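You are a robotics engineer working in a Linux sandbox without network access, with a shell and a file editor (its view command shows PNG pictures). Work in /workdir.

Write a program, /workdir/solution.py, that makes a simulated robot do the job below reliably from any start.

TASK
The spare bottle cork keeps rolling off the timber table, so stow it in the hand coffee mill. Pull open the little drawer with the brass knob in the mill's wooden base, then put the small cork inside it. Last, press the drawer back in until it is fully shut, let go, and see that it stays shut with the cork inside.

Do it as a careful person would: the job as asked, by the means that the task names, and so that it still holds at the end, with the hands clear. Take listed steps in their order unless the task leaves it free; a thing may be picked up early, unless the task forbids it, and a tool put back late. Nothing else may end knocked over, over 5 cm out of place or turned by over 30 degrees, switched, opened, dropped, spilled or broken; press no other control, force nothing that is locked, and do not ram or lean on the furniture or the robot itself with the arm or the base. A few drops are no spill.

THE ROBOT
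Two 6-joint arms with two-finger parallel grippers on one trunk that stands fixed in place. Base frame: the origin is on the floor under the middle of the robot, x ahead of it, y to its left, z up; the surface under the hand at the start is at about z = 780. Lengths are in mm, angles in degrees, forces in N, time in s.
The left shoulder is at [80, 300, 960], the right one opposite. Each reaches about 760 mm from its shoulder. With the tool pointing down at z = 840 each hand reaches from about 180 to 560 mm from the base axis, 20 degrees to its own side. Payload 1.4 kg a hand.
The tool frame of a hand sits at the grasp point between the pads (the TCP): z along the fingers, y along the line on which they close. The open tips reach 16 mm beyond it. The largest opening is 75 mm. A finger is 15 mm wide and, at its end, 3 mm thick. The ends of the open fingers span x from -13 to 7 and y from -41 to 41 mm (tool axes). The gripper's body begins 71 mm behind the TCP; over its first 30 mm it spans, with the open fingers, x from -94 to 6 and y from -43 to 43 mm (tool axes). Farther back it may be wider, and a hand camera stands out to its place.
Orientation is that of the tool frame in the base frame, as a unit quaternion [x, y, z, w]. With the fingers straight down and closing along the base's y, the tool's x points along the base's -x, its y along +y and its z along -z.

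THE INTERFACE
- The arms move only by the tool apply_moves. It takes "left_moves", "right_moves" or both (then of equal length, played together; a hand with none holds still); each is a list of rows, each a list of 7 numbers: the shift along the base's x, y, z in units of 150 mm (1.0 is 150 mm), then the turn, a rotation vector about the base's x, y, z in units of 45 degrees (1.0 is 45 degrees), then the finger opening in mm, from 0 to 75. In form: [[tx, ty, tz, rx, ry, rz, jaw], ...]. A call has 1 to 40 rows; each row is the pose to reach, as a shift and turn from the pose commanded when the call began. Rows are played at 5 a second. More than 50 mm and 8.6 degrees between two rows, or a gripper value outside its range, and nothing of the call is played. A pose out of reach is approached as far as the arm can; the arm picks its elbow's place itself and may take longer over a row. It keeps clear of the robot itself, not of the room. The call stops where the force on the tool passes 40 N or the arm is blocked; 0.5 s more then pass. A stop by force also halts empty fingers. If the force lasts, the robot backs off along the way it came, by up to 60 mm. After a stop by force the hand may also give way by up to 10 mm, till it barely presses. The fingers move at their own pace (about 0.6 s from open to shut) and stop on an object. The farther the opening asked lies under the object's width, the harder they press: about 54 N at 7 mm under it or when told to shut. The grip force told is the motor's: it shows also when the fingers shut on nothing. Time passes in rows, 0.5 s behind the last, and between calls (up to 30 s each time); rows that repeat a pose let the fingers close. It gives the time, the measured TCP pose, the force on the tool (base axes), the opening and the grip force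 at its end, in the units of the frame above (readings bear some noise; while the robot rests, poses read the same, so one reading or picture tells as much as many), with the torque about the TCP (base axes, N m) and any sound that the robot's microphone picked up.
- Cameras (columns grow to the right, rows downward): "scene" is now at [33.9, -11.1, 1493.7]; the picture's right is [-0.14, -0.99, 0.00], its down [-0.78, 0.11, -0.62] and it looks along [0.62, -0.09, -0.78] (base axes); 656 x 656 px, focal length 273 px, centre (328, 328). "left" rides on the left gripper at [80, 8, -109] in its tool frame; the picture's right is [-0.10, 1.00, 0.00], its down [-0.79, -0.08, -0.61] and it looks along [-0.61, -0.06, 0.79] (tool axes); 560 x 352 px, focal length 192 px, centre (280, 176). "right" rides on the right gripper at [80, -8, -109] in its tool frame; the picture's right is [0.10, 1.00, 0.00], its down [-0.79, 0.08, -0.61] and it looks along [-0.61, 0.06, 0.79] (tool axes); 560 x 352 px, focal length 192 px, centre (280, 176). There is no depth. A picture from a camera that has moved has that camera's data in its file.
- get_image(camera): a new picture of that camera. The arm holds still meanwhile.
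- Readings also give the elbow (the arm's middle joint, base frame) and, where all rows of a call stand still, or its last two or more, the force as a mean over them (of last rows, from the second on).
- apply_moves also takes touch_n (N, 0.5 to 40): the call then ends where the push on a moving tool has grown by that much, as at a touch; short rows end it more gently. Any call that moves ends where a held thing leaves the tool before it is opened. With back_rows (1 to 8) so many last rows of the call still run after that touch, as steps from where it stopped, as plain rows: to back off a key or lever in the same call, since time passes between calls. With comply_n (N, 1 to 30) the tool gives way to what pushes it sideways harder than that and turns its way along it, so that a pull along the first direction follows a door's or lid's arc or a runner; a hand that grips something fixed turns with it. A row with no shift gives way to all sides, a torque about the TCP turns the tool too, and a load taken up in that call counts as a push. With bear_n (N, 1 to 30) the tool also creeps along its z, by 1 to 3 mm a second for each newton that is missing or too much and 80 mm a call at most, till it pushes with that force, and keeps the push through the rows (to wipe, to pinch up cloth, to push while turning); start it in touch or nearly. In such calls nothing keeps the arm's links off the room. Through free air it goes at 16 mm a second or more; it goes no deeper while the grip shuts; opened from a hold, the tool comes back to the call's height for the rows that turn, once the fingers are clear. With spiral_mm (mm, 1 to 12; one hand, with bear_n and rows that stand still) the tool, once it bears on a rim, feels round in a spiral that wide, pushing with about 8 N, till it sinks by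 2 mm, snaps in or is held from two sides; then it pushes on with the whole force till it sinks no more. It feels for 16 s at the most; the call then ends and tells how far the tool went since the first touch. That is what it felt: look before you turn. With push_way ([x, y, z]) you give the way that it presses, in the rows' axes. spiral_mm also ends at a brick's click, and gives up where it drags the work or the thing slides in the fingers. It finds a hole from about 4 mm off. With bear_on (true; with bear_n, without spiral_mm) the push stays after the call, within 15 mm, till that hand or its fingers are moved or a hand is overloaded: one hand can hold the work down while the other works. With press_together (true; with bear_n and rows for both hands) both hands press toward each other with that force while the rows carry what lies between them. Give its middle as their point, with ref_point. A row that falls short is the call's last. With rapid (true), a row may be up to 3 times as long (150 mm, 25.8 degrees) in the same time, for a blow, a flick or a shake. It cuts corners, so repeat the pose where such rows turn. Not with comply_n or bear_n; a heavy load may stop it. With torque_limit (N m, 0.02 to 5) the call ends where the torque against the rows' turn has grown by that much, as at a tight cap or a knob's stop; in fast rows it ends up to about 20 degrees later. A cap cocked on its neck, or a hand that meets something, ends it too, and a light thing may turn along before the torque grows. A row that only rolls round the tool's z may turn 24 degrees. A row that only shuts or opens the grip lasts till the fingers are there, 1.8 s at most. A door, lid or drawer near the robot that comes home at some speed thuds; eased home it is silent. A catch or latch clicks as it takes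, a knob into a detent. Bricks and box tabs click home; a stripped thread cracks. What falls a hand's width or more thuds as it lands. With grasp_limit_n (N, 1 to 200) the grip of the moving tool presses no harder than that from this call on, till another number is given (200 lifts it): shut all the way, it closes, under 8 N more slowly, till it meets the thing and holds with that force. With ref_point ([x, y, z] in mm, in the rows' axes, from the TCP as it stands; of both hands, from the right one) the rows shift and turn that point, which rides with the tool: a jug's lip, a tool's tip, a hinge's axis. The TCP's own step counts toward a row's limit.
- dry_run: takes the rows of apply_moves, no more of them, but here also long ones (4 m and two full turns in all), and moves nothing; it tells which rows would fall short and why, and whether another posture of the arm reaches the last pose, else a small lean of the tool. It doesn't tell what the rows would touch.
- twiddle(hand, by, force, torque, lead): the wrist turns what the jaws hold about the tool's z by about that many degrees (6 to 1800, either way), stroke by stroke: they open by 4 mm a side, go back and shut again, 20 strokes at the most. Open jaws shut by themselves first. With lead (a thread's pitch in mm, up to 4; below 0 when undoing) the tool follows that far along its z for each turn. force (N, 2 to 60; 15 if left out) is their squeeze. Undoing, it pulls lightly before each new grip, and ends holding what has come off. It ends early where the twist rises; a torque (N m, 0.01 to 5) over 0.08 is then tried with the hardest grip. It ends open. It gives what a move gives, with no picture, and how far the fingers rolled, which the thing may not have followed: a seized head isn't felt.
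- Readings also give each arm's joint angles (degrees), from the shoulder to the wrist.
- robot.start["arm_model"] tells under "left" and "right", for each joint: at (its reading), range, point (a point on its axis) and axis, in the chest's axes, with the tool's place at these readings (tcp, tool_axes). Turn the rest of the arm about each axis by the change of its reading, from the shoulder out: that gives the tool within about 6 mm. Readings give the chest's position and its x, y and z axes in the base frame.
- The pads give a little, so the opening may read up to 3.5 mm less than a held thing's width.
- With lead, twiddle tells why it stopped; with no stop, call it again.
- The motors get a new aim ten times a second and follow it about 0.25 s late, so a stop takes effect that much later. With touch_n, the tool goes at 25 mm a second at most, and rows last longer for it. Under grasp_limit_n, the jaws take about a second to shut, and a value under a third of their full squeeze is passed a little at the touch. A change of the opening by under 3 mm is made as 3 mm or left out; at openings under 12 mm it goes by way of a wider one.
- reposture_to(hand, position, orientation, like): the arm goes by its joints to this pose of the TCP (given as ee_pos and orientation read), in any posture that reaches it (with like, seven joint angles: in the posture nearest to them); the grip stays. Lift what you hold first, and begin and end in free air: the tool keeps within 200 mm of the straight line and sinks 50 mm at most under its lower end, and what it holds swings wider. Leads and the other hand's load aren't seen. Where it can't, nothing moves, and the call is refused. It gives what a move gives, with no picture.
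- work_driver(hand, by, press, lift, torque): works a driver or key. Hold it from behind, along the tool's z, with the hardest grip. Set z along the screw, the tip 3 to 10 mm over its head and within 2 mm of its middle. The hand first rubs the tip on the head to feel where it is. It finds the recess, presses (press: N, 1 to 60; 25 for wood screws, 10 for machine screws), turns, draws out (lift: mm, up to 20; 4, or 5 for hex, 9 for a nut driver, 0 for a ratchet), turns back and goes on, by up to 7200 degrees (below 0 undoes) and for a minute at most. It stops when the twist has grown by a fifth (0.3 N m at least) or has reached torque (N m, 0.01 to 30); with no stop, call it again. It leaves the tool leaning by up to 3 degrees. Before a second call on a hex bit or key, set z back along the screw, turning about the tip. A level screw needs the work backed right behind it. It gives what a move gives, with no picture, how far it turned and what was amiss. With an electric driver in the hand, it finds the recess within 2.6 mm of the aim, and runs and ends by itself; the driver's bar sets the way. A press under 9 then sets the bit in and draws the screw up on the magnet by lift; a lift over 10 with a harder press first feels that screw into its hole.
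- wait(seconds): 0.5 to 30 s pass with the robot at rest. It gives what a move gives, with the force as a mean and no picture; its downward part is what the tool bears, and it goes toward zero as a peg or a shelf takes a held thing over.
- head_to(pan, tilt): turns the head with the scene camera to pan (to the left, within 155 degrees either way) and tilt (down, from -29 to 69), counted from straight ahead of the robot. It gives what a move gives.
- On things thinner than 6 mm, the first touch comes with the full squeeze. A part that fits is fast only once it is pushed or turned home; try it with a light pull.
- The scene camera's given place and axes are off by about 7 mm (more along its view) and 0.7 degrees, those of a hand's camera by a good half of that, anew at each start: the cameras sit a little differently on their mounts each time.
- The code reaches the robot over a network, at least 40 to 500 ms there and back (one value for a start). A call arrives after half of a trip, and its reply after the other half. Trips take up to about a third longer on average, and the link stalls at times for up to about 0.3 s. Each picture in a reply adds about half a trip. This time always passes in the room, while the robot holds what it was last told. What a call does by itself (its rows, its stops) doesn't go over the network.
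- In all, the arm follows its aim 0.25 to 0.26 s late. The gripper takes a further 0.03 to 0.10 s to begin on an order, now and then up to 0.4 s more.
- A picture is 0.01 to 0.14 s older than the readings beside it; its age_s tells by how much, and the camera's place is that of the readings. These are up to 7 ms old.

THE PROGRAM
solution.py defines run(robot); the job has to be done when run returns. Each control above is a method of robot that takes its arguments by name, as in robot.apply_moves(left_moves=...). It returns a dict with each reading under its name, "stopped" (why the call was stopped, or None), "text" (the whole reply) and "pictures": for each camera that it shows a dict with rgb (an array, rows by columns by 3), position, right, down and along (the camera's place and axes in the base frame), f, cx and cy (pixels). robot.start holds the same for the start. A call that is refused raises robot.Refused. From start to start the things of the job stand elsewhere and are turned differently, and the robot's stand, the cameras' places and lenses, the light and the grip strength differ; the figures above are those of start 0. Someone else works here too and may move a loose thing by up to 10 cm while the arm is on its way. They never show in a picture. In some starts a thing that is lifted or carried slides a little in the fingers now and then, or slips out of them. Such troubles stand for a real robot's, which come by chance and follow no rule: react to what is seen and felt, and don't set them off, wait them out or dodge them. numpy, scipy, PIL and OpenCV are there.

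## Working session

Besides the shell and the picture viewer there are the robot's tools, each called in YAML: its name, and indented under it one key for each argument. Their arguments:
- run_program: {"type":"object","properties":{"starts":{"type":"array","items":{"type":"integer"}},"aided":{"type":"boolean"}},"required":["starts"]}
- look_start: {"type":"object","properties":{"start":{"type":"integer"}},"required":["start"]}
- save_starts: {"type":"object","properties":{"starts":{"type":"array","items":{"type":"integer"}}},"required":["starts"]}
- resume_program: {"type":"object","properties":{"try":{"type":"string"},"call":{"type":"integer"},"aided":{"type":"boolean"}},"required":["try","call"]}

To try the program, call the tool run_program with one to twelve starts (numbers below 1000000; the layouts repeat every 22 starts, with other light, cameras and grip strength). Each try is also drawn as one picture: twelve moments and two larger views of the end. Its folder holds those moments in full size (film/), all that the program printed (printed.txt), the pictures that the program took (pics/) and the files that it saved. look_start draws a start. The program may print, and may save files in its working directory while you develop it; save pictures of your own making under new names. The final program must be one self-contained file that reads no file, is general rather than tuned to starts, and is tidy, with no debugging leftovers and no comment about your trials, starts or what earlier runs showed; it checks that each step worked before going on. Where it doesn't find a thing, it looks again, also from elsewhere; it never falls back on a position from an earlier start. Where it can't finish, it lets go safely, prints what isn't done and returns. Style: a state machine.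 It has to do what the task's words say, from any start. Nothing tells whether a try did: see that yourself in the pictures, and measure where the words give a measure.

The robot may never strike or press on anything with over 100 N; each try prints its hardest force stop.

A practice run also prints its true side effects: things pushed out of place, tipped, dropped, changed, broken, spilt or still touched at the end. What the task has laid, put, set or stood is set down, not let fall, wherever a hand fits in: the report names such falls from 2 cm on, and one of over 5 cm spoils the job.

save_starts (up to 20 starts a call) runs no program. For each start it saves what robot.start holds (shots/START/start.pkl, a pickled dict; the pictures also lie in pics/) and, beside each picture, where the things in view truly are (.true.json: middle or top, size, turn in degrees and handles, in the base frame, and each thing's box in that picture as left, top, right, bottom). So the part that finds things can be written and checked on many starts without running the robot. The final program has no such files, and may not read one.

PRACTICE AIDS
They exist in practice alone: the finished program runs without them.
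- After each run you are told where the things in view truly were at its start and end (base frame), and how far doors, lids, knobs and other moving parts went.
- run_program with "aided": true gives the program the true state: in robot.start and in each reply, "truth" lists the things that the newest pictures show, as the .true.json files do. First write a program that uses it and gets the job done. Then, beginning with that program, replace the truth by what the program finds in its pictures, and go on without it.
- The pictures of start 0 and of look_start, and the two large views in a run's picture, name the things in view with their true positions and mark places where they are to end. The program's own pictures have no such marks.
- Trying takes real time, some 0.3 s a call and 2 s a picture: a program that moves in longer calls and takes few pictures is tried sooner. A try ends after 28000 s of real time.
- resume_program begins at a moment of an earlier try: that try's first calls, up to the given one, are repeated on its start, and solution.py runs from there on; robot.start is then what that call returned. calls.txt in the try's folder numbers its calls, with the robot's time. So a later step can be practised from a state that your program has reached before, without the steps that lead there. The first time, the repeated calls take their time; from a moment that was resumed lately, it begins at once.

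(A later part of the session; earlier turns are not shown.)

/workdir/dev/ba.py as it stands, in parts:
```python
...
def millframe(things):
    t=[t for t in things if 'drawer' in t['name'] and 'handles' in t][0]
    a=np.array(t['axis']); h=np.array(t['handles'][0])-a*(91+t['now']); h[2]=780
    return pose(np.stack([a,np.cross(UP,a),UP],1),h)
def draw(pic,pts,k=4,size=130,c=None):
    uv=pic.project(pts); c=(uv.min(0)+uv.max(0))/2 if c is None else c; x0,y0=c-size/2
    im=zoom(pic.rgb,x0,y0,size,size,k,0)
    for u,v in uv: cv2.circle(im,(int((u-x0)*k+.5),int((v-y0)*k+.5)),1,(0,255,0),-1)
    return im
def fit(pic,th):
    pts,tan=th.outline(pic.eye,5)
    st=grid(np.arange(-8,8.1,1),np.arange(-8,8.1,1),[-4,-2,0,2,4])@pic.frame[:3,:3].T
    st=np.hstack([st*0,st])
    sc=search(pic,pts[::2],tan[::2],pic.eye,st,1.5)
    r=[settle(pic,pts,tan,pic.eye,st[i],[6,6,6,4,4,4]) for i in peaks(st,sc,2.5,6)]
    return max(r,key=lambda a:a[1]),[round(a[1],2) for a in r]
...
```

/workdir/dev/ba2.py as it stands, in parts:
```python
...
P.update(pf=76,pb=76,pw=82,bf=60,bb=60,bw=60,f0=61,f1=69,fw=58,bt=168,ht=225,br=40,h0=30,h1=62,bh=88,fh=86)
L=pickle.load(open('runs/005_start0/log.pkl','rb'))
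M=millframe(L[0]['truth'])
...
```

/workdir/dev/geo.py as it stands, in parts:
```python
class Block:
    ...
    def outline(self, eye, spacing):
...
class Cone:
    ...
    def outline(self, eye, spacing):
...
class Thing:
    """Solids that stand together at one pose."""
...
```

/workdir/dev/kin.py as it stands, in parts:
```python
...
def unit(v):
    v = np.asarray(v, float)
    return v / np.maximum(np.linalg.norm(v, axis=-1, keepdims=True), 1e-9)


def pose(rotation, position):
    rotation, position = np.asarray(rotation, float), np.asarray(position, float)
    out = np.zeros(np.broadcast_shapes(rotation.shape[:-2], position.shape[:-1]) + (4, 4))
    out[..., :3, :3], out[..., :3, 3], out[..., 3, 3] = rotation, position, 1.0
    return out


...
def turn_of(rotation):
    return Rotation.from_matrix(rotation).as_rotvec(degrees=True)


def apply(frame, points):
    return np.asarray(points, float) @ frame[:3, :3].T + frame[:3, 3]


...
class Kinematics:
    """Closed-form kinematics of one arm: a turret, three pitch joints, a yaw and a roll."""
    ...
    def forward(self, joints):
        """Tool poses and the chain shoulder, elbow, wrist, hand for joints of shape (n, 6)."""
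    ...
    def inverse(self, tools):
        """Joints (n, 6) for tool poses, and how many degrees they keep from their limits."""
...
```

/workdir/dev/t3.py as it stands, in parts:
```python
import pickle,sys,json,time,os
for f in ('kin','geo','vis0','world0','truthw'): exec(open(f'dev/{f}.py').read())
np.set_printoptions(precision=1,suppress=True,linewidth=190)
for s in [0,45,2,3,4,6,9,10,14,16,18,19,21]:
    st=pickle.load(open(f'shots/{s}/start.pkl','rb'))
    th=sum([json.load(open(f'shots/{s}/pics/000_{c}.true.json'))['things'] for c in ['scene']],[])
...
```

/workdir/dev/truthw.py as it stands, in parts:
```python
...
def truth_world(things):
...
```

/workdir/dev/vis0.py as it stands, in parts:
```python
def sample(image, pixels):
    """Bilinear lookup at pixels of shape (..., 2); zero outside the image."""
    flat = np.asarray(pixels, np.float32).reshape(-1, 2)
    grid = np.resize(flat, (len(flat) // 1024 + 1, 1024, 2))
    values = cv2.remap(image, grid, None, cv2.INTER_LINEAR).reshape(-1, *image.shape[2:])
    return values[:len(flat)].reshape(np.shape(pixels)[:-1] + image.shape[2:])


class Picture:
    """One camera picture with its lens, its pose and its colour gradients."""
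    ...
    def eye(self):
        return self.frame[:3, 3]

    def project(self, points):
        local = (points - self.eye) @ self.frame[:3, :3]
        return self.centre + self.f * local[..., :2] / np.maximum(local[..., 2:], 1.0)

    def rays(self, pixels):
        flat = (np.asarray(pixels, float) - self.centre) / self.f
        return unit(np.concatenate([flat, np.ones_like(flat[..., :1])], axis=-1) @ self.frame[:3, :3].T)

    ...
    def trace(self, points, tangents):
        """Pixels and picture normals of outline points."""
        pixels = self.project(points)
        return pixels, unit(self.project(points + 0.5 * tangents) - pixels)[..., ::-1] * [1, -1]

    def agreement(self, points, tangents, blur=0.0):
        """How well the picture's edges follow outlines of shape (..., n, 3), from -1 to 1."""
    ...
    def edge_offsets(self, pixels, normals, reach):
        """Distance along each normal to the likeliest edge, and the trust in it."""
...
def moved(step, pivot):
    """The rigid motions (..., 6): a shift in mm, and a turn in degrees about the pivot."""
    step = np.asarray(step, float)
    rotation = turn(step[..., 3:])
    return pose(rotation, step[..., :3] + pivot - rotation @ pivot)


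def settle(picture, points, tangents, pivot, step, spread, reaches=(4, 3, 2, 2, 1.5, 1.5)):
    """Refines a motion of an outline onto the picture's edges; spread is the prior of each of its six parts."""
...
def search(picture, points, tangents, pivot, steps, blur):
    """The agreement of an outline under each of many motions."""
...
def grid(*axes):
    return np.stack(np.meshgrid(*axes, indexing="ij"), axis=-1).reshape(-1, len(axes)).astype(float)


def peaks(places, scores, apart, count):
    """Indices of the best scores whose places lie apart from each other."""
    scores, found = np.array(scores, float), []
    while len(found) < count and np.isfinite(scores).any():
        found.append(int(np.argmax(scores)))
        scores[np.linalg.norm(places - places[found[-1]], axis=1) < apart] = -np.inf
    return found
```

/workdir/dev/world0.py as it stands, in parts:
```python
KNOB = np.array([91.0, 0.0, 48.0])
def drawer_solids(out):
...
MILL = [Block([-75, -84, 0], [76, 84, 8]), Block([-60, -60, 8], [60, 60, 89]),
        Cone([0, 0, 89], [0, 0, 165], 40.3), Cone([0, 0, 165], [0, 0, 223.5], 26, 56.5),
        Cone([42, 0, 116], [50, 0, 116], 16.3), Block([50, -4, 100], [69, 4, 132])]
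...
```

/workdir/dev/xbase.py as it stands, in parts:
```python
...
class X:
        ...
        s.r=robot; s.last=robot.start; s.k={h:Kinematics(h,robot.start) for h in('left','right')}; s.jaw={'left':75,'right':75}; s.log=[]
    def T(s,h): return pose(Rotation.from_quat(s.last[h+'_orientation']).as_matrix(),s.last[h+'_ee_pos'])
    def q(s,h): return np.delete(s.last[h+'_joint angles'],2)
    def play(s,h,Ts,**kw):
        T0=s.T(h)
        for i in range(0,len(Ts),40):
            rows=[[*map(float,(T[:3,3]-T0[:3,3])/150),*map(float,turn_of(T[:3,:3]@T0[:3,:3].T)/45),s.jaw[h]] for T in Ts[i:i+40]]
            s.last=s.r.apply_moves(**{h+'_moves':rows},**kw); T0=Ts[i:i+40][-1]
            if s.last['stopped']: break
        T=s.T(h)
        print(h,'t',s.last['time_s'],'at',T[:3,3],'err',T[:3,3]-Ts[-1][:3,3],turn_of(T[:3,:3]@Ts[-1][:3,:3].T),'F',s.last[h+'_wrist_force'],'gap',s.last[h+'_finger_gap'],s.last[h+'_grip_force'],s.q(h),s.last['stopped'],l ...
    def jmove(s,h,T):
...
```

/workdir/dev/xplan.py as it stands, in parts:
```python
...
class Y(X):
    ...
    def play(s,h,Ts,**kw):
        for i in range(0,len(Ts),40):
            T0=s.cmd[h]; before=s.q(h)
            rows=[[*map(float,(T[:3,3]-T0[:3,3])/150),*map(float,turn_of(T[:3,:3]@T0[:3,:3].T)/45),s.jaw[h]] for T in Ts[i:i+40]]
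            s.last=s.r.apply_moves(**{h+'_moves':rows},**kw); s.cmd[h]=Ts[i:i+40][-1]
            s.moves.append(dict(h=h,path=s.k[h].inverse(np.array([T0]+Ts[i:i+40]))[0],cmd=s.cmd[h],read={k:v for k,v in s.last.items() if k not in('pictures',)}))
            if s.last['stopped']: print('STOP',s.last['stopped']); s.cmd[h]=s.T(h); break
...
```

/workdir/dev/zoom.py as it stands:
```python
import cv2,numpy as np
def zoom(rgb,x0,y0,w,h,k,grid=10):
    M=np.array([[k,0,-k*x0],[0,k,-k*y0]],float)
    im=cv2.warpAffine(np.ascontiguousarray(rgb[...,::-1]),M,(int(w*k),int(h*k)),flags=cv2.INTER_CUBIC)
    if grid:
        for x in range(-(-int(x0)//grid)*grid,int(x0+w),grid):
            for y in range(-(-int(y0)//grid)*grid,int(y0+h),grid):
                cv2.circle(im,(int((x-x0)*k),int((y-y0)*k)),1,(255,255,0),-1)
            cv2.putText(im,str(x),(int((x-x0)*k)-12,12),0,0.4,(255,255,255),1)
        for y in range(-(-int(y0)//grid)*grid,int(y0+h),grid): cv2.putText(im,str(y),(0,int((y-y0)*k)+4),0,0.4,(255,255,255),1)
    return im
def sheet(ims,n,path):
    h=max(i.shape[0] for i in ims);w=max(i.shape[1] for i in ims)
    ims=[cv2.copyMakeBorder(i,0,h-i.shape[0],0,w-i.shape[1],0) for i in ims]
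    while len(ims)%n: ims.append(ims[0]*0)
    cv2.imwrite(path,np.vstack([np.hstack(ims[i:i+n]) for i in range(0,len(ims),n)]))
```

View /workdir/dev/m1.png

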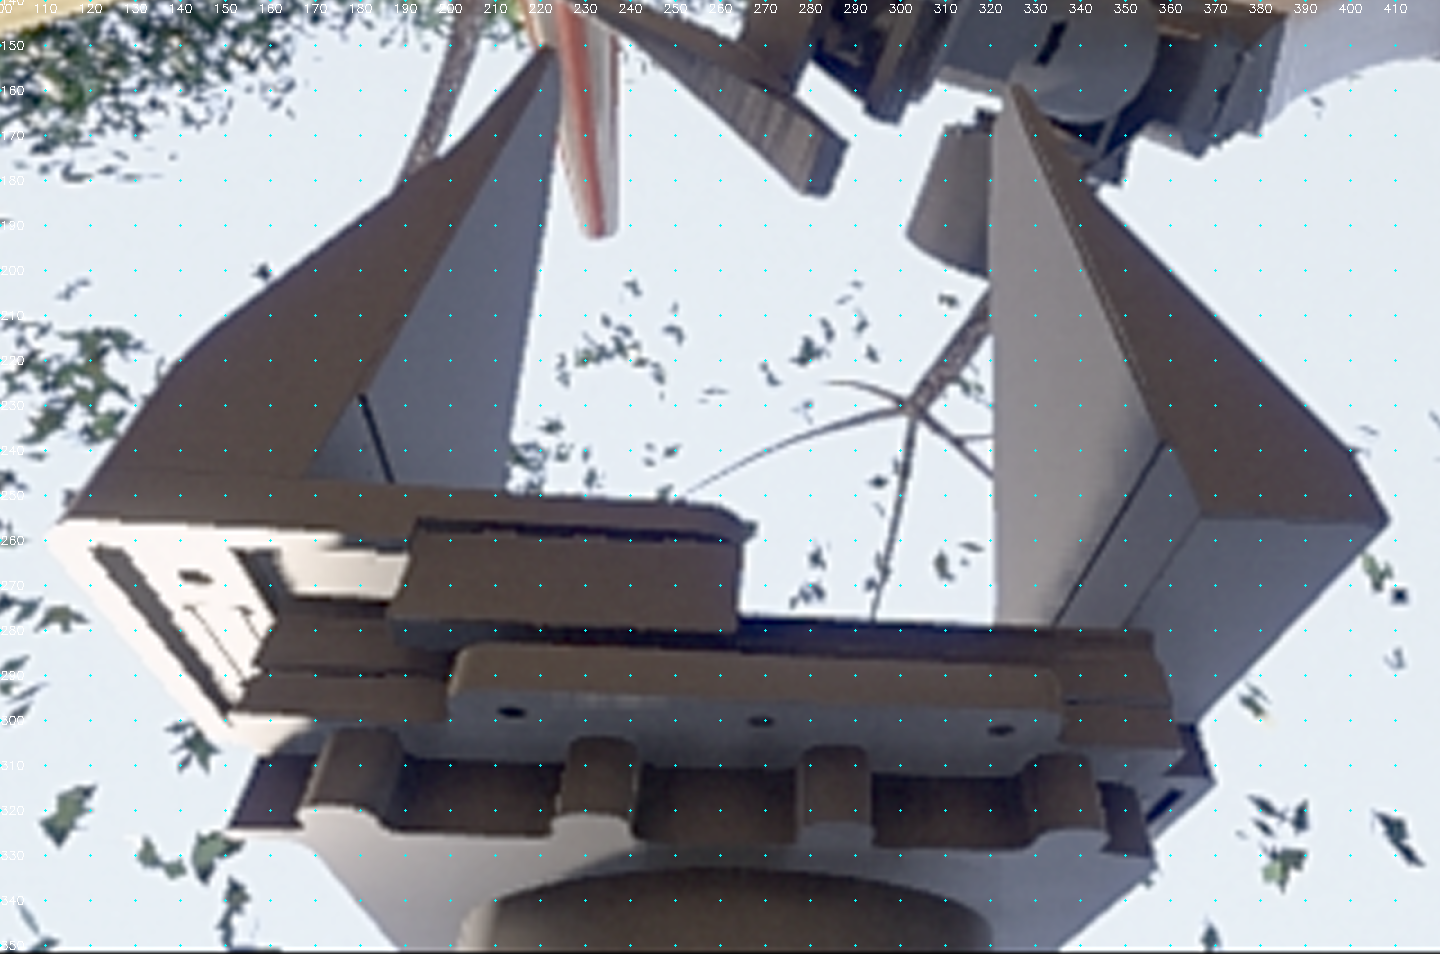

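```bash
cd /workdir && cat > dev/fing.py <<'E'
import pickle,sys,json,time,os,glob
sys.path.insert(0,'dev')
for f in ('kin','geo','vis0','world0','truthw'): exec(open(f'dev/{f}.py').read())
from zoom import *
np.set_printoptions(precision=1,suppress=True,linewidth=190)
def toolpic(d,read,side):
    p=Picture(d); T=pose(Rotation.from_quat(read[side+'_orientation']).as_matrix(),read[side+'_ee_pos']); p.frame=np.linalg.inv(T)@p.frame; del p.tones
    return p,read[side+'_finger_gap']
L=pickle.load(open('runs/005_start0/log.pkl','rb'))
p,g=toolpic(L[12]['pic'],L[12]['read'],'right')
def aty(px,y):
    r=p.rays(px); return p.eye+r*(y-p.eye[1])/r[1]
def atx(px,x):
    r=p.rays(px); return p.eye+r*(x-p.eye[0])/r[0]
CH=[(-1,[aty((212,248),-37.5),aty((224.5,156),-37.5),atx((221.5,150),5),atx((187,183),5),atx((140,220),5),atx((113,256),5)]),
    (1,[aty((321.5,278),37.5),aty((321,165),37.5),atx((325.5,158),5),atx((344,183),5),atx((400,240),5),atx((408,255),5)])]
V=np.array([[v-[0,s*37.5,0] for v in c] for s,c in CH]); print(V)
def edges(V,gap,side):
    P=[];T=[]
    for s,c in zip((-1,1),V):
        c=(c+[0,s*gap/2,0])*[1,1 if side=='right' else -1,1]
        for a,b,n in zip(c[:-1],c[1:],(30,4,20,20,10)):
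            P.append(a+(b-a)*(np.arange(n)[:,None]+.5)/n);T.append(np.tile(unit(b-a),(n,1)))
    return np.vstack(P),np.vstack(T)
G=[]
for s in os.listdir('shots'):
    st=pickle.load(open(f'shots/{s}/start.pkl','rb'))
    for side in('left','right'):
        pics=[toolpic(st['pictures'][side],st,side)]
        for d in glob.glob(f'runs/00[56]_start{s}'):
            pics+=[toolpic(l['pic'],l['read'],side) for l in pickle.load(open(d+'/log.pkl','rb')) if l['cam']==side][-6:]
        G.append([s,side,pics,np.zeros(6)])
sp=np.array([2.5,2.5,2.5,.3,.3,.3])
for g in G:
    pic,gap=g[2][0]; P,T=edges(V,gap,g[1])
    st=grid(*[np.arange(-9,9.1,1.5)]*3,[0],[0],[0]); sc=search(pic,P,T,pic.eye,st,1.0)
    g[3]=max([settle(pic,P,T,pic.eye,st[i],sp) for i in peaks(st,sc,3,3)],key=lambda a:a[1])[0]
for it in range(14):
    n=36+6*len(G);H=np.zeros((n,n));b=np.zeros(n);H[:36,:36]+=np.eye(36)*1.;rr=3 if it<5 else 1.5;tot=[]
    for gi,(s,side,pics,stp) in enumerate(G):
        o=36+6*gi; idx=np.r_[:36,o:o+6]
        for pic,gap in pics:
            Mv=moved(stp,pic.eye);P,T=edges(V,gap,side);px,nr=pic.trace(apply(Mv,P),T@Mv[:3,:3].T);off,tr=pic.edge_offsets(px,nr,rr)
            J=[((pic.project(apply(Mv,edges(V+1e-3*e.reshape(V.shape),gap,side)[0]))-px)*nr).sum(1)/1e-3 for e in np.eye(36)]
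            J+=[((pic.project(apply(moved(stp+1e-3*e,pic.eye),P))-px)*nr).sum(1)/1e-3 for e in np.eye(6)]
            J=np.array(J).T;w=tr/(1+(off/(.4*rr))**2)**2
            H[np.ix_(idx,idx)]+=J.T*w@J;b[idx]+=J.T@(w*off);tot.append((pic.agreement(apply(Mv,P),T@Mv[:3,:3].T),np.median(abs(off))))
        H[o:o+6,o:o+6]+=np.diag(sp**-2);b[o:o+6]-=stp/sp**2
    d=np.linalg.solve(H,b);V=V+d[:36].reshape(V.shape)
    for gi,g in enumerate(G): g[3]=g[3]+d[36+6*gi:][:6]
np.set_printoptions(precision=2)
print(np.mean(tot,0),np.min(tot,0),np.max(tot,0));print(V.round(1).tolist());S=np.array([g[3] for g in G]);print(S.mean(0),S.std(0),abs(S).max(0),S[::2].mean(0),S[1::2].mean(0))
E
python3 dev/fing.py
```

```text
[[[-29.3   0.  -44.5]
  [  7.2   0.    0.9]
  [  5.   -4.8  11.8]
  [  5.  -14.8 -26.3]
  [  5.  -25.3 -53.2]
  [  5.  -25.7 -70.3]]

 [[-63.4   0.  -43.3]
  [-11.9   0.   28.4]
  [  5.   -3.2  12.8]
  [  5.    3.3 -15.5]
  [  5.   19.7 -55.5]
  [  5.   19.5 -63.1]]]
[0.79 0.27] [0.35 0.07] [0.9  1.23]
[[[-45.8, -1.7, -33.7], [-8.8, -0.1, 12.6], [6.6, -0.9, 18.7], [6.3, -6.8, -12.8], [6.0, -22.7, -50.2], [6.1, -23.0, -70.4]], [[-60.8, 3.2, -45.1], [-8.9, 0.6, 15.1], [5.9, 1.4, 19.2], [6.0, 7.0, -12.5], [5.4, 24.9, -53.7], [5.2, 25.5, -63.1]]]
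[-0.04  0.1   0.01 -0.   -0.   -0.03] [3.63 2.32 3.81 0.2  0.15 0.13] [10.05  8.27  9.3   0.4   0.37  0.39] [ 0.21  0.1  -0.05 -0.    0.03 -0.03] [-0.3   0.09  0.07 -0.   -0.03 -0.03]
```

```bash
cd /workdir && cat > dev/vis1.py <<'E'


FINGER_EDGES = {-1: [[-45.8, -1.7, -33.7], [-8.8, -0.1, 12.6], [6.6, -0.9, 18.7],
                     [6.3, -6.8, -12.8], [6.0, -22.7, -50.2], [6.1, -23.0, -70.4]],
                1: [[-60.8, 3.2, -45.1], [-8.9, 0.6, 15.1], [5.9, 1.4, 19.2],
                    [6.0, 7.0, -12.5], [5.4, 24.9, -53.7], [5.2, 25.5, -63.1]]}
PALM = [[5, y, z] for y in (-44, 44) for z in (-71, -110)]


def finger_corners(side, gap):
    """The contour of each finger as its camera sees it, in the tool frame."""
    mirror = [1, 1 if side == "right" else -1, 1]
    return [(np.array(corners) + [0, sign * gap / 2, 0]) * mirror for sign, corners in FINGER_EDGES.items()]


def find_mount(picture, side, gap):
    """The camera's pose in the tool frame, from where the fingers show; the picture is posed in that frame."""
    edges = [(a, b, count) for corners in finger_corners(side, gap)
             for a, b, count in zip(corners, corners[1:], (30, 4, 20, 20, 10))]
    points = np.vstack([a + (b - a) * (np.arange(count)[:, None] + 0.5) / count for a, b, count in edges])
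    tangents = np.vstack([np.tile(unit(b - a), (count, 1)) for a, b, count in edges])
    steps = grid(*[np.arange(-12, 12.1, 1.5)] * 3, [0], [0], [0])
    scores = search(picture, points, tangents, picture.eye, steps, 1.0)
    step, score = max((settle(picture, points, tangents, picture.eye, steps[i], [3.5] * 3 + [0.3] * 3)
                       for i in peaks(steps, scores, 3, 4)), key=lambda fit: fit[1])
    return np.linalg.inv(moved(step, picture.eye)) @ picture.frame, score


def mask_hand(picture, side, gap):
    """Marks the pixels that the hand covers; the picture is posed in the tool frame."""
    mirror = [1, 1 if side == "right" else -1, 1]
    rack = np.array([[6, y - gap / 2, z] for y in (-23, 34) for z in (-64, -90)]) * mirror
    covered = np.zeros(picture.free.shape, np.uint8)
    fingers = [np.vstack([corners, corners[-1] - [85, 0, 0], corners[0] - [30, 0, 30]])
               for corners in finger_corners(side, gap)]
    for part in (*fingers, rack, np.array(PALM)):
        cv2.fillConvexPoly(covered, cv2.convexHull(picture.project(part).round().astype(np.int32)), 1)
    picture.free = 1 - cv2.dilate(covered, np.ones((5, 5))).astype(np.float32)


def seen_outline(picture, thing, pitch):
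    """The thing's outline with about one point every `pitch` pixels."""
    points, tangents = thing.outline(picture.eye, 1.5)
    length = np.linalg.norm(picture.project(points + 1.5 * tangents) - picture.project(points), axis=1)
    keep = np.diff(np.floor(np.cumsum(np.minimum(length, pitch)) / pitch), prepend=0) > 0
    return points[keep], tangents[keep]


def register(picture, thing, doubt, rng):
    """Corrects the picture's pose by the thing's edges. `doubt` is the pose's error in mm and degrees."""
    pivot, spread = picture.eye.copy(), np.repeat(doubt, 3)
    points, tangents = seen_outline(picture, thing, 2.0)
    target = apply(thing.frame, [50, 0, 70])
    shapes = rng.normal(0, 0.8, (40, 6)) * spread
    shapes[0] = 0
    drift = np.array([apply(motion, target) for motion in moved(shapes, pivot)])
    shapes[:, 3:] += np.degrees(np.cross(unit(drift - pivot), unit(target - pivot)))
    across = np.linalg.svd((target - pivot)[None])[2][1:]
    span = 2.3 * np.hypot(doubt[1], np.degrees(doubt[0] / np.linalg.norm(target - pivot)))
    aims = grid(*[np.arange(-span, span, 0.8)] * 2)
    aims = aims[np.linalg.norm(aims, axis=1) < span] @ across
    steps = (shapes[:, None] + np.hstack([0 * aims, aims])).reshape(-1, 6)
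    few = slice(None, None, max(len(points) // 130, 1))
    scores = search(picture, points[few], tangents[few], pivot, steps, 1.5)
    scores -= 0.002 * ((steps / spread) ** 2).sum(1)

    def rated(step, reaches):
        step, score = settle(picture, points, tangents, pivot, step, spread, reaches)
        return score - 0.002 * ((step / spread) ** 2).sum(), tuple(step)

    best = max(rated(steps[i], (5, 4, 3, 2, 1.5)) for i in peaks(steps / spread, scores, 0.7, 16))
    for _ in range(12):
        nudge = moved(rng.normal(0, 1, 6) * [1, 1, 1, 2, 2, 2], target) @ moved(best[1], pivot)
        nudge[:3, 3] += unit(target - pivot) * rng.normal(0, 4)
        best = max(best, rated([*(apply(nudge, pivot) - pivot), *turn_of(nudge[:3, :3])], (4, 3, 2, 1.5, 1.5)))
    picture.frame = np.linalg.inv(moved(best[1], pivot)) @ picture.frame
    step, score = settle(picture, *seen_outline(picture, thing, 1.0), picture.eye, np.zeros(6), spread / 2, (2, 1.5, 1.5))
    picture.frame = np.linalg.inv(moved(step, picture.eye)) @ picture.frame
    return score
E
cat > dev/t4.py <<'E'
import pickle,sys,json,time,os,glob
sys.path.insert(0,'dev')
for f in ('kin','geo','vis0','vis1','world0','truthw'): exec(open(f'dev/{f}.py').read())
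from zoom import *
from ba import draw
np.set_printoptions(precision=1,suppress=True,linewidth=190,sign=' ')
rng=np.random.default_rng(0);out=[];ims=[]
for d in sorted(glob.glob('runs/00[56]_*')):
    L=pickle.load(open(d+'/log.pkl','rb')); M=millframe(L[0]['truth']); th=Thing(MILL+drawer_solids(0),M)
    for side in('left','right'):
        ls=[l for l in L if l['cam']==side and l['tag'] not in('hand','closed')]; ps=[];ms=[]
        for l in ls:
            T=pose(Rotation.from_quat(l['read'][side+'_orientation']).as_matrix(),l['read'][side+'_ee_pos']);gap=l['read'][side+'_finger_gap']
            p=Picture(l['pic']);p.frame=np.linalg.inv(T)@p.frame;m,sc=find_mount(p,side,gap);ms.append(m);ps.append((p,T,gap,l))
        tc=np.array([np.linalg.inv(m)[:3,3] for m in ms]);print(d,side,'tcp in cam',np.median(tc,0),tc.std(0))
        mount=ms[np.argmin(np.linalg.norm(tc-np.median(tc,0),axis=1))]
        for p,T,gap,l in ps:
            p.frame=mount;mask_hand(p,side,gap);p.frame=T@mount;t=time.time();sc=register(p,th,(10,3.2),rng)
            Tt=p.frame@np.linalg.inv(mount);E=np.linalg.inv(T)@Tt;q=np.delete(l['read'][side+'_joint angles'],2)
            pts=seen_outline(p,th,2)[0]
            if d[-2:] in('t0','12','17'):print('  ',l['tag'][0],f'{sc:.2f}',int(sample(p.free,p.project(pts)).sum()),Tt[:3,3]-T[:3,3],'tool',E[:3,3],turn_of(E[:3,:3]),q.astype(int))
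            out.append((d,side,sc,T,Tt,q,l['read'],l['tag']))
            if d.endswith('12'): p.rgb=(p.rgb*(0.6+0.4*p.free[...,None])).astype(np.uint8); ims.append(draw(p,pts[::2],1.2,330,np.array([280,150.])+(p.project(apply(M,KNOB))-[280,150])*[.7,0])[::-1,::-1])
pickle.dump(out,open('dev/errs.pkl','wb'));sheet(ims,4,'dev/m1.png');print(time.time()-t)
E
python3 dev/t4.py
```

```text
runs/005_start0 left tcp in cam [  0.7  -5.7 134. ] [ 0.1  0.1  0.2]
   m 0.58 839 [-0.9  4.4 -3.2] tool [ 2.7  4.4  1.8] [-1.1 -0.  -1.5] [  36   28   69   46  112   29]
   m 0.55 799 [ 0.5  5.4 -1.5] tool [-0.6  4.9  2.7] [-0.6 -0.4 -1.1] [  42   48   46   59  128   53]
   m 0.61 765 [ 0.1  2.9  1.8] tool [-3.4 -0.2 -0.2] [-0.3 -0.2 -1.9] [  40   53   45   63  131  114]
   m 0.62 790 [ 0.7  3.6  0.9] tool [-3.6 -0.1  1.1] [-0.2  0.2 -2. ] [  37   55   48   54  131  110]
runs/005_start0 right tcp in cam [ -4.2  -2.5 136. ] [ 0.1  0.2  0.3]
   m 0.65 642 [ -0.3  -6.2 -15.2] tool [14.8 -3.9  6. ] [-0.8  5.4  1. ] [ 20  23  89  21  68 -18]
   m 0.68 735 [ 2.4 -2.6 -8.4] tool [ 7.9 -3.   3.4] [-3.3  4.1  2.8] [ 12  38  67  35  45 -42]
   m 0.71 725 [ -5.5  -7.5 -12.6] tool [ 8.2 13.3 -1.7] [-2.6  0.6  4.7] [ 10  56  49  46  29 -98]
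   m 0.72 808 [  7.   -5.2 -16.2] tool [15.5 -8.9  4.7] [-1.8  5.2  2.5] [ 14  29  97  -8  47 -19]
   m 0.72 687 [  5.7  -9.  -14.6] tool [ 17.5   3.8   2.7] [-5.4  2.2  2.4] [ 20  45  74  16  50 -73]
   m 0.73 754 [  5.1 -10.3 -18.1] tool [ 14.   16.2   1.9] [-4.7 -0.3  3.2] [  20   51   75    7   46 -104]
   m 0.72 744 [  7.1 -13.4 -23.8] tool [ 20.8  17.3   8. ] [-6.1  0.7  1. ] [ 28  51  81  -4  68 -86]
   m 0.63 726 [  2.6 -15.3 -23.6] tool [ 23.  -13.3   9.4] [-1.1  5.1  0.4] [30 48 71 10 83 -6]
runs/006_start0 left tcp in cam [  1.   -5.7 133.9] [ 0.1  0.2  0.4]
   k 0.54 600 [-2.6  4.8 -1.5] tool [ 4.8 -2.9 -0.6] [ 0.3  0.8 -1.7] [ 39  59  53  32 115 -58]
   k 0.46 524 [-3.9  3.2  1.9] tool [ 4.1 -0.9 -3.4] [ 0.8  0.5 -1.4] [ 46  69  38  40 135 -50]
   k 0.48 683 [-2.4  2.3 -4.8] tool [ 2.2 -5.1  1.8] [ 0.7  0.3 -0.7] [ 39  59  56  28 118 -58]
   k 0.58 769 [-4.   1.6 -1. ] tool [ 1.9 -3.5 -2. ] [ 0.2  0.6 -1.2] [ 40  68  40  38 127 -56]
runs/006_start0 right tcp in cam [ -4.3  -2.3 135.4] [ 0.1  0.   0.2]
   k 0.48 526 [  4.3 -10.7 -20.3] tool [-14.9 -13.9  11.5] [ 5.8 -1.7 -1.9] [ 27  39 103 -18  94 105]
   k 0.18 205 [-3.8 -9.9 -3.9] tool [-9.7 -5.2 -2.7] [ 5.4 -1.3  1. ] [  13   45   72   30   71  103]
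   k 0.16 223 [  2.1 -11.7 -17.1] tool [-15.2 -10.4   9.6] [ 6.  -1.8 -1.1] [ 22  42  93  -2  88 106]
   k 0.02 588 [ 9.9 33.6 -5.1] tool [ 33.3   5.   10.8] [-1.6  2.5  1.7] [  25   47   73   25  103  111]
   k 0.28 417 [-14.9 -19.3  -7. ] tool [-18.9 -16.5  -3.5] [ 3.3 -3.3 -0.3] [  24   64   39   49   89  111]
runs/006_start12 left tcp in cam [ -1.2  -5.  142.4] [ 0.   0.1  0.3]
   k 0.51 536 [-3.5 -6.4  8.5] tool [-6.3  3.4 -8.6] [-3.  -3.8  5.9] [ 38  33  94  14 116 -59]
   k 0.46 606 [-1.2 -5.1  2.8] tool [-4.3  0.6 -4. ] [-0.5 -4.3  5.3] [ 39  60  49  49 121 -52]
   k 0.14 173 [ 2.1 -4.7 -3.5] tool [-5.5 -1.   2.8] [ 0.  -3.6  5.1] [ 45  60  51  44 131 -47]
   k 0.03 315 [  1.9  16.9   4. ] tool [ 16.8   4.3   2. ] [-1.6  2.7  2.3] [ 45  63  51  37 130 -50]
   k 0.16 227 [-1.6 -7.6  9.1] tool [-7.6  3.7 -8.5] [-3.3 -4.2  5.7] [ 37  56  58  37 109 -57]
   c 0.02 123 [ 5.2 25.1 -5.5] tool [17.  19.4 -4.5] [-3.4  3.7  1.8] [ 33  53  57  37  79 -16]
   c 0.02 145 [ -0.8  19.3 -20.4] tool [ 24.5  11.6   7.4] [-3.2  3.2  0.3] [ 33  49  65  31  79 -14]
runs/006_start12 right tcp in cam [  0.6  -5.  136.8] [ 0.   0.4  0.5]
   k 0.10 111 [ 0.4 -1.9 -0.9] tool [-2.1 -0.2  0.3] [ 1.  -2.5 -1.6] [  25   30   96   14   86  110]
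   k 0.05 53 [-3.2 -2.  -0.3] tool [-1.5 -3.  -1.8] [ 1.6 -1.7 -0.2] [  24   35   87   23   86  111]
   k 0.13 178 [-2.1 -1.5  0.7] tool [-1.  -1.1 -2.2] [ 0.5 -3.1 -2.5] [  30   40   94    2   96  112]
   k 0.02 114 [-3.2 11.3 -5.3] tool [10.8 -6.   3.6] [ 0.2  3.7  1.7] [ 29  36 105  -8 100 110]
   k 0.04 260 [-3.6 18.4  5.6] tool [19.5 -1.2 -1.2] [-0.   2.1  0.7] [  24   50   69   34   83  112]
   d 0.65 1063 [-1.7 -2.6 -0.8] tool [ 2.6 -1.4 -1.3] [ 2.5  1.4 -2.2] [ 37  51  42  43  94   5]
   d 0.66 1021 [-2.  -2.5 -0.6] tool [ 2.6 -1.1 -1.6] [ 2.7  1.4 -2.3] [ 38  52  42  43  94   5]
   c 0.40 274 [ 1.  -1.5 -0.5] tool [ 0.5 -1.8  0.3] [ 1.7  2.4 -2.2] [ 24  41  82  22  80 -14]
   c 0.08 83 [-5.  -2.2  2.6] tool [ 0.1 -5.  -3.5] [ 1.  -2.5 -1.7] [  36   61   40   68  126   75]
runs/006_start17 left tcp in cam [  1.9  -3.6 129.8] [ 0.   0.1  0.3]
   k 0.04 189 [-2.6  8.5 -4.3] tool [ 8.5 -4.8  2. ] [ 0.5  2.5  2.3] [ 37  42  71  33 114 -58]
   k 0.31 392 [-3.  -2.1  8.6] tool [-1.3  3.6 -8.5] [-0.6 -0.9  0.5] [ 32  49  73  22 116 -64]
   k 0.65 773 [-3.2 -0.7  6.1] tool [ 1.3  1.7 -6.6] [-1.5  0.   0.5] [ 33  55  61  35 126 -59]
   k 0.19 252 [ 1.9 -2.7  4.3] tool [-2.5  3.9 -2.8] [-0.6 -0.2 -0. ] [ 31  63  41  49 109 -61]
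   k 0.06 284 [-1.5  9.9  7.5] tool [10.3  3.6 -6.2] [-2.2 -0.8  3.6] [ 32  56  63  26 113 -63]
   c 0.60 533 [-1.8 -3.1 -2.8] tool [ 3.5 -2.7  1.5] [-0.7 -2.8  1.4] [  30   52   60   48  107   40]
   c 0.61 964 [-3.5 -1.5  0.5] tool [ 2.8 -2.1 -1.7] [-0.2 -1.9  2. ] [ 28  47  63  48  97  18]
runs/006_start17 right tcp in cam [ -0.3  -4.4 137.8] [ 0.   0.   0.2]
   k 0.19 212 [-1.8 -5.7 -5. ] tool [-6.6 -4.3  0.3] [ 3.6 -5.3 -1.7] [  25   51   69   19   78  111]
   k 0.12 125 [-5.  -8.5 -5.1] tool [-7.8 -7.1 -3.5] [ 3.5 -4.5 -1.5] [  26   52   77    2   81  109]
   k 0.03 88 [-11.6   6.   -6.8] tool [  5.8 -13.4   1.7] [ 3.4  1.  -0.2] [  25   52   63   28   86  111]
   k 0.47 628 [  3.3   0.9 -15.6] tool [-6.6 -7.7 12.3] [ 3.2 -5.8 -2.2] [  29   59   66    5   79  112]
   k 0.07 332 [-27.7  10.8  -8.5] tool [ 15.3 -26.3  -5.3] [ 4.   2.2  2. ] [  23   52   79    0   77  108]
   c 0.63 433 [ 1.4 -8.4 -6.7] tool [ 4.6 -8.6  4.7] [ 5.   2.1 -3.2] [  42   45   70   27  108   24]
   c 0.65 515 [  4.7  -4.8 -10.9] tool [ 3.6 -5.5 11. ] [ 3.2  1.6 -3.8] [  41   55   57   33  108   25]
runs/006_start20 left tcp in cam [ -3.3  -8.1 138.8] [ 0.   0.1  0.3]
runs/006_start20 right tcp in cam [  0.   -4.7 138. ] [ 0.   0.1  0.4]
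runs/006_start3 left tcp in cam [ -1.7  -4.5 133.2] [ 0.1  0.1  0.4]
runs/006_start3 right tcp in cam [  0.   -7.2 137.5] [ 0.1  0.1  0.2]
runs/006_start9 left tcp in cam [  0.9  -6.  134.1] [ 0.   0.1  0.2]
runs/006_start9 right tcp in cam [ -2.8  -0.4 134.7] [ 0.   0.1  0.2]
0.7532050609588623
```

View /workdir/dev/m1.png

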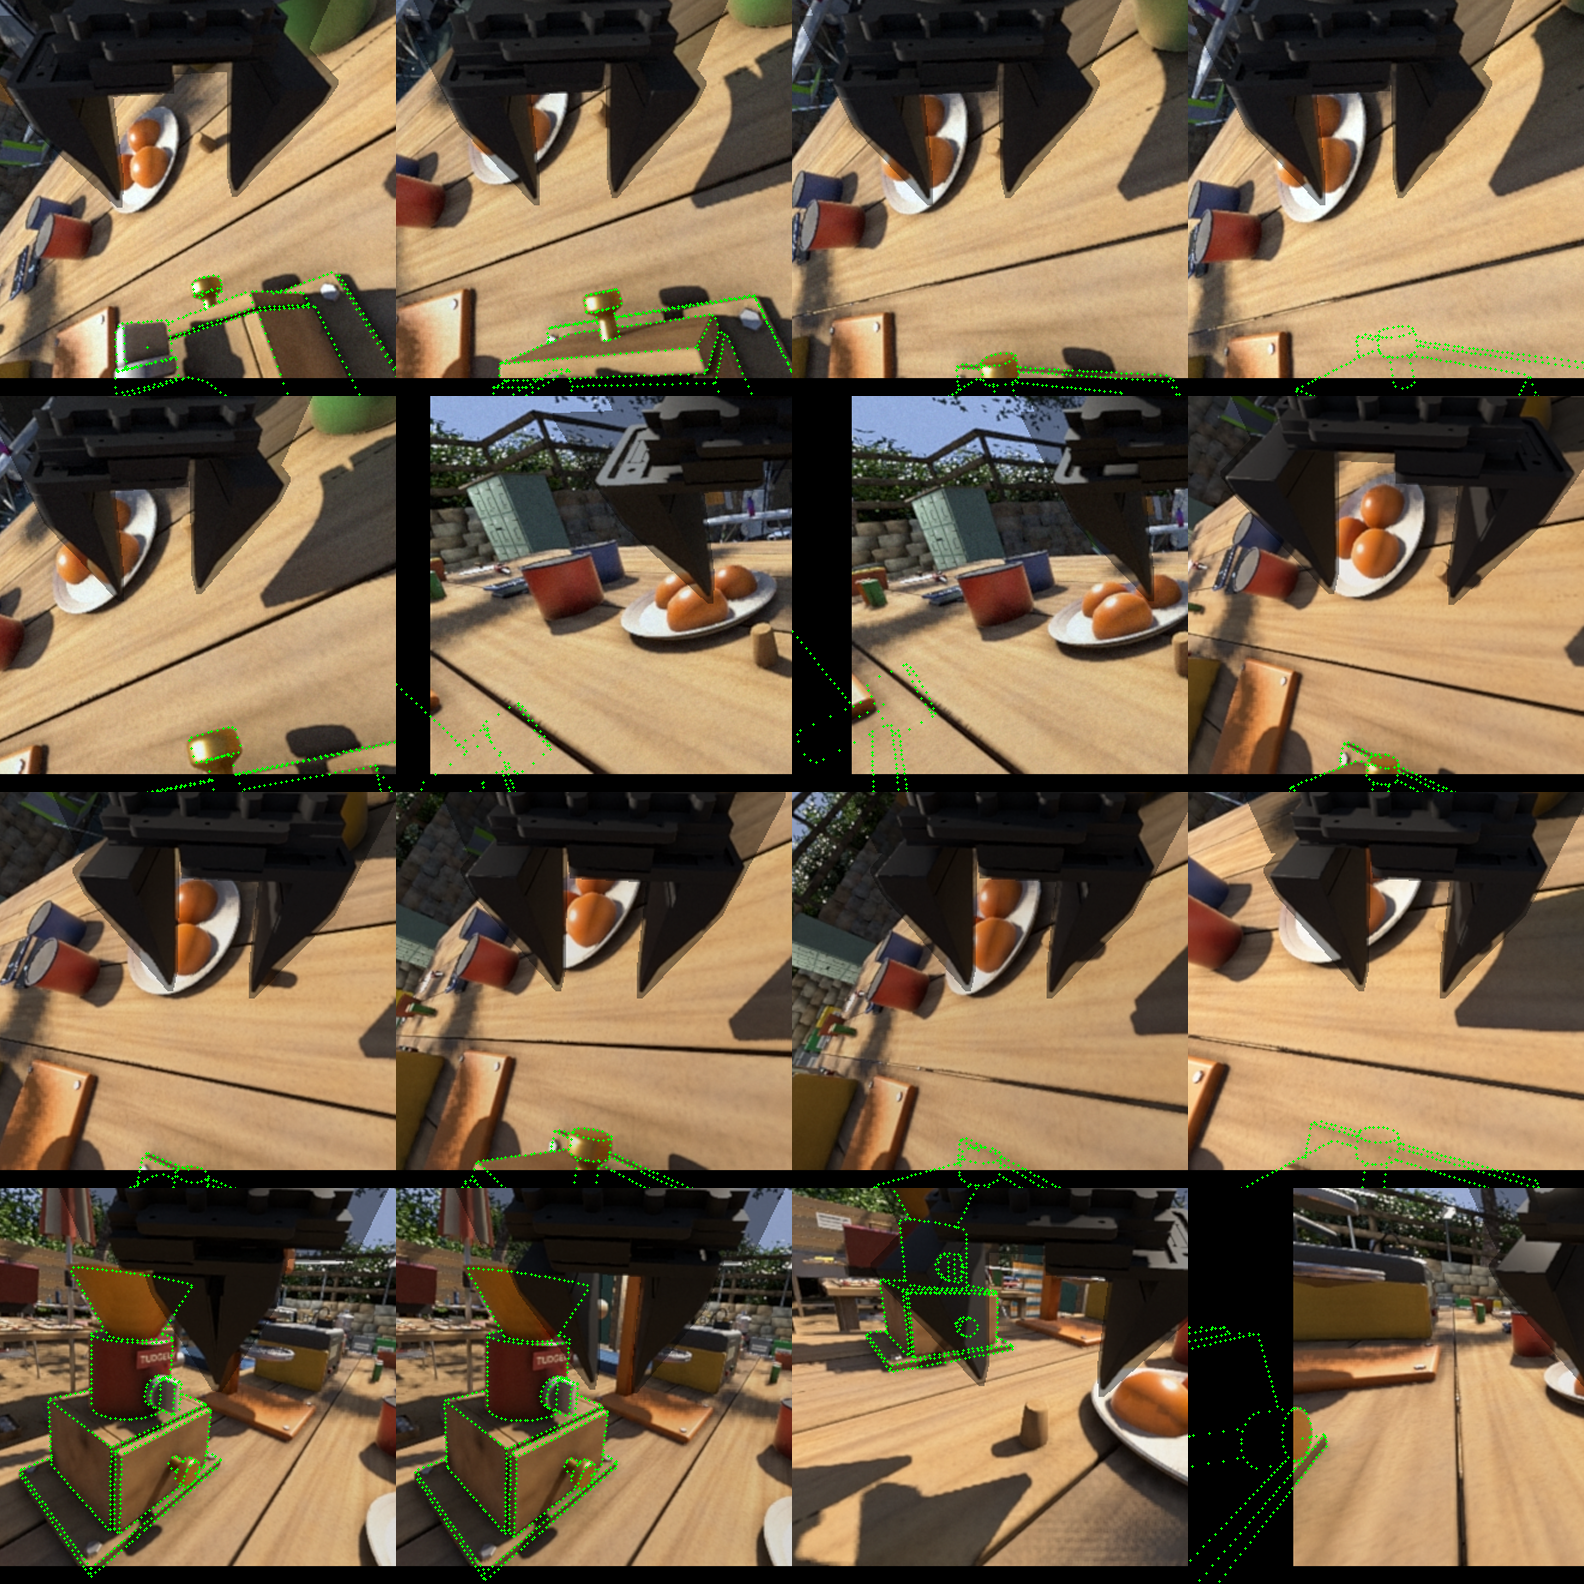

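```bash
cd /workdir && cat > dev/t5.py <<'E'
import pickle,sys,json,time,os,glob
for f in ('kin',): exec(open(f'dev/{f}.py').read())
from scipy.optimize import least_squares
np.set_printoptions(precision=1,suppress=True,linewidth=190,sign=' ')
out=pickle.load(open('dev/errs.pkl','rb')); st=pickle.load(open('shots/0/start.pkl','rb'))
G={}
for d,side,sc,T,Tt,q,read,tag in out:
    if sc>0.45: G.setdefault((d.split('start')[1],side),[]).append((T,Tt))
for (s,side),v in G.items():
    k=Kinematics(side,st);T=np.array([a for a,b in v]);Tt=np.array([b for a,b in v]);q=k.inverse(T)[0]
    def res(c):
        F=k.forward(q+c)[0]
        return np.hstack([F[:,:3,3]-Tt[:,:3,3],turn_of(F[:,:3,:3]@Tt[:,:3,:3].transpose(0,2,1))*3])
    r=least_squares(lambda c:np.r_[res(c).ravel(),c/3],np.zeros(6));e=res(r.x)
    print(s,side,len(v),r.x,'rms',np.sqrt((e**2).mean(0))/[1,1,1,3,3,3])
    if s=='0': print(np.c_[k.inverse(Tt)[0]-q,e/[1,1,1,3,3,3]])
np.set_printoptions(precision=2)
for d in sorted(glob.glob('runs/006_*')):
    mv=pickle.load(open(d+'/moves.pkl','rb'))
    for side in('left','right'):
        k=Kinematics(side,st);E=[];S=[]
        for m in mv:
            if m['h']!=side: continue
            T=pose(Rotation.from_quat(m['read'][side+'_orientation']).as_matrix(),m['read'][side+'_ee_pos'])
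            E.append(m['path'][-1]-k.inverse(T)[0][0]);dq=m['path'][-1]-m['path'][max(-5,-len(m['path']))];S.append(np.sign(dq)*(abs(dq)>2))
        E=np.array(E);S=np.array(S);r=[np.linalg.lstsq(np.c_[S[:,j],abs(S[:,j])],E[:,j])[0] for j in range(6)]
        print(d[-7:],side,'band',np.array(r)[:,0],'bias',np.array(r)[:,1])
        if d.endswith('17') and side=='right': print(np.c_[E,S])
E
python3 dev/t5.py
```

```text
0 left 8 [-0.1 -0.5  1.   0.1  0.3  1.7] rms [ 1.3  1.5  1.8  0.5  0.3  0.3]
[[-0.2 -0.5  1.3 -0.4  0.9  1.6 -1.2 -1.7  1.4 -0.4  0.3 -0.3]
 [-0.4 -1.1  2.5 -1.2  0.5  0.9 -1.5 -2.7  0.8 -0.4  0.2  0.3]
 [-0.2 -0.6  0.7  0.2 -0.   1.9 -0.4  0.6 -1.7  0.6  0.  -0.1]
 [-0.4 -1.1  2.  -1.1 -0.4  1.6 -1.3 -0.1 -0.9  1.   0.1  0. ]
 [-0.2 -0.4  0.8  0.3  0.4  1.8 -0.1 -0.9  0.1 -0.  -0.1 -0.2]
 [-0.  -0.7  0.2  1.7 -0.2  2.3  2.1  0.3 -2.8  0.3 -0.6 -0. ]
 [-0.1  0.1  0.5  0.3 -0.1  1.  -0.3  1.7  3.4 -0.3 -0.5  0.8]
 [ 0.2 -0.5  0.9  0.3  0.5  1.8  1.8  2.  -0.1 -0.2 -0.1  0.1]]
0 right 9 [-0.9  3.9 -6.3  8.5 -0.  -1.7] rms [ 3.1  3.8  3.2  0.8  0.5  0.6]
[[ -0.3   3.8  -5.2   7.3   0.9  -1.3   1.4  -3.2   4.3   0.4   0.2   0.3]
 [ -0.1   7.5 -13.9  13.8   0.4  -2.4  -4.7  -7.2  -3.    0.8  -0.7  -1. ]
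 [ -0.5   3.5  -6.1   8.4   0.8  -0.5   1.3  -2.4  -0.5   0.7  -0.6   0.4]
 [ -0.6   4.4  -8.   11.5  -0.3  -3.1   1.6  -2.3   0.4   0.8  -0.7  -1.1]
 [ -0.9   6.2 -12.1  14.    0.2  -3.3  -4.4  -0.7  -2.5   1.2  -0.7  -0.8]
 [ -1.    4.3  -8.4  11.1   0.4  -2.2  -2.    1.4  -2.3   0.7  -0.4   0.1]
 [ -1.5   4.4  -7.6  10.3  -0.7  -2.6  -2.9   4.4   0.6   0.4  -0.5  -0.4]
 [ -1.7   4.   -4.9   6.3  -1.7  -1.6  -2.8   2.8   5.   -1.5  -0.1  -0.2]
 [ -1.4   2.2  -4.7   8.5  -0.9  -2.3   4.    5.   -5.3  -0.1  -0.   -0.5]]
12 left 2 [ 0.2 -3.4  5.4 -5.3 -2.6 -6.8] rms [ 2.7  3.2  2.4  0.3  1.2  0.2]
12 right 2 [ 0.8  1.4 -3.   3.1  3.  -1.5] rms [ 0.2  0.2  0.2  0.1  0.1  0. ]
17 left 3 [ 0.8 -1.9  3.9 -3.5  1.6 -1.1] rms [ 1.   1.6  2.1  0.6  0.4  0.4]
17 right 3 [ 0.5  3.5 -5.7  5.6  3.5 -2. ] rms [ 2.9  2.5  3.2  1.2  0.5  0.7]
20 left 3 [ 0.4 -5.4  9.1 -7.9 -1.2  1.3] rms [ 0.6  2.   2.8  0.4  0.2  0.5]
20 right 3 [ 1.3 -1.9  2.9 -2.4  2.2 -3.9] rms [ 0.6  1.4  3.3  0.8  0.6  0.3]
3 right 2 [ 0.5  2.  -3.6  4.6  2.4 -1.1] rms [ 1.2  0.4  0.7  0.3  0.2  0.4]
9 left 6 [-0.4  0.7 -0.9  2.1 -0.4 -1.1] rms [ 1.6  1.6  2.4  0.3  0.2  0.1]
9 right 2 [ 0.1  0.8 -1.7  1.9  0.7  1.7] rms [ 3.3  1.   2.3  0.3  0.   0.8]
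_start0 left band [ 0.13  0.92  0.32  0.23  0.44  0.42] bias [-0.05 -0.27  0.01 -0.03 -0.   -0.05]
_start0 right band [ 0.15  0.89  0.48  0.75  0.32  0.23] bias [-0.03 -0.17  0.07  0.04 -0.23  0.08]
start12 left band [ 0.21  0.94  0.43  0.01  0.42  0.25] bias [ 0.08 -0.03 -0.03  0.03  0.11  0.1 ]
start12 right band [ 0.05  0.93  0.71  0.36  0.46  0.23] bias [ 0.01 -0.35  0.15 -0.15  0.04  0.07]
start17 left band [ 0.23  0.92  0.65  0.6   0.49  0.44] bias [-0.08 -0.04 -0.26  0.09 -0.02  0.07]
start17 right band [ 0.08 -0.04  0.07  0.26  0.18  0.21] bias [ 0.07  0.7  -0.39  0.19  0.08  0.05]
[[-0.12  0.47 -0.6   0.48  0.   -0.    0.    0.   -1.    1.    0.    0.  ]
 [ 0.13  0.59  0.08 -0.77 -0.25  0.23  1.    1.    0.   -1.   -1.    1.  ]
 [ 0.14  0.64  0.51 -0.53 -0.   -0.23  0.    0.    1.   -1.    1.   -1.  ]
 [ 0.01  1.3  -0.98  0.9   0.19  0.34 -0.    0.   -1.    1.    1.    1.  ]
 [ 0.08  1.42 -1.4   0.85 -0.48  0.09  1.    1.    1.   -1.   -1.    0.  ]
 [-0.01  0.74 -0.07  0.13  0.45 -0.03 -1.   -1.    1.   -1.   -1.   -1.  ]
 [ 0.22  0.44 -0.22  0.3   0.6  -0.17  1.    0.   -0.    0.    1.   -1.  ]
 [-0.17  0.52  0.18 -0.12 -0.31  0.21 -0.    1.   -1.    1.   -0.    1.  ]
 [-0.01  0.15  0.34  0.54 -0.34 -0.24 -1.    1.   -0.    1.   -0.   -1.  ]]
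start20 left band [ 0.11  1.    0.38  0.39  0.53  0.23] bias [-0.05 -0.03 -1.75  1.52  0.14  0.07]
start20 right band [ 0.21  0.98  0.71  0.54  0.39  0.39] bias [ 0.01 -0.02 -0.05 -0.04  0.09 -0.08]
_start3 left band [ 0.17  0.62  0.95  0.26  0.38  0.33] bias [ 0.08  0.62 -0.1   0.17 -0.04  0.13]
_start3 right band [ 0.2   0.69  0.02  0.31  0.39  0.37] bias [ 0.15 -0.3   0.26 -0.32  0.07  0.14]
_start9 left band [ 0.22  0.88  0.29  0.44  0.33  0.31] bias [ 0.02 -0.13 -0.33  0.21  0.08  0.09]
_start9 right band [ 0.2   0.83  0.55  0.41  0.36  0.26] bias [-0.01 -0.18  0.07 -0.08 -0.03  0.08]
```

```bash
cd /workdir && cat > dev/t6.py <<'E'
import pickle,sys,json,time,os,glob
sys.path.insert(0,'dev')
for f in ('kin','geo','vis0','vis1','world0','truthw'): exec(open(f'dev/{f}.py').read())
from zoom import *
ims=[];ims2=[]
for s in sorted(int(x) for x in os.listdir('shots')):
    st=pickle.load(open(f'shots/{s}/start.pkl','rb'))
    for t in json.load(open(f'shots/{s}/pics/000_scene.true.json'))['things']:
        if t['name']=='cork':
            b=t['box'];p=Picture(st['pictures']['scene']);x0,y0=(b[0]+b[2])/2-15,(b[1]+b[3])/2-15
            sat=p.tones[...,1]+p.tones[...,2];sat=np.clip(128+300*(sat-np.median(sat[int(y0):int(y0)+30,int(x0):int(x0)+30])),0,255).astype(np.uint8)
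            ims.append(np.vstack([zoom(p.rgb,x0,y0,30,30,4,0),zoom(np.dstack([sat]*3),x0,y0,30,30,4,0)]))
sheet(ims[:48],12,'dev/m1.png')
for d in sorted(glob.glob('runs/006_*')):
    for l in pickle.load(open(d+'/log.pkl','rb')):
        if l['tag']=='cork':
            p=Picture(l['pic']);x0,y0=p.project(truth_world(pickle.load(open(d+'/log.pkl','rb'))[0]['truth'])[2])-45
            sat=p.tones[...,1]+p.tones[...,2];sat=np.clip(128+300*(sat-np.median(sat[int(y0):int(y0)+90,int(x0):int(x0)+90])),0,255).astype(np.uint8)
            ims2.append(np.vstack([zoom(p.rgb,x0,y0,90,90,1.6,0),zoom(np.dstack([sat]*3),x0,y0,90,90,1.6,0)]))
sheet(ims2,10,'dev/m2.png')
cv2.imwrite('dev/m1.png',np.vstack([cv2.imread('dev/m1.png'),cv2.imread('dev/m2.png')]))
E
python3 dev/t6.py
```

```text
(no output)
```

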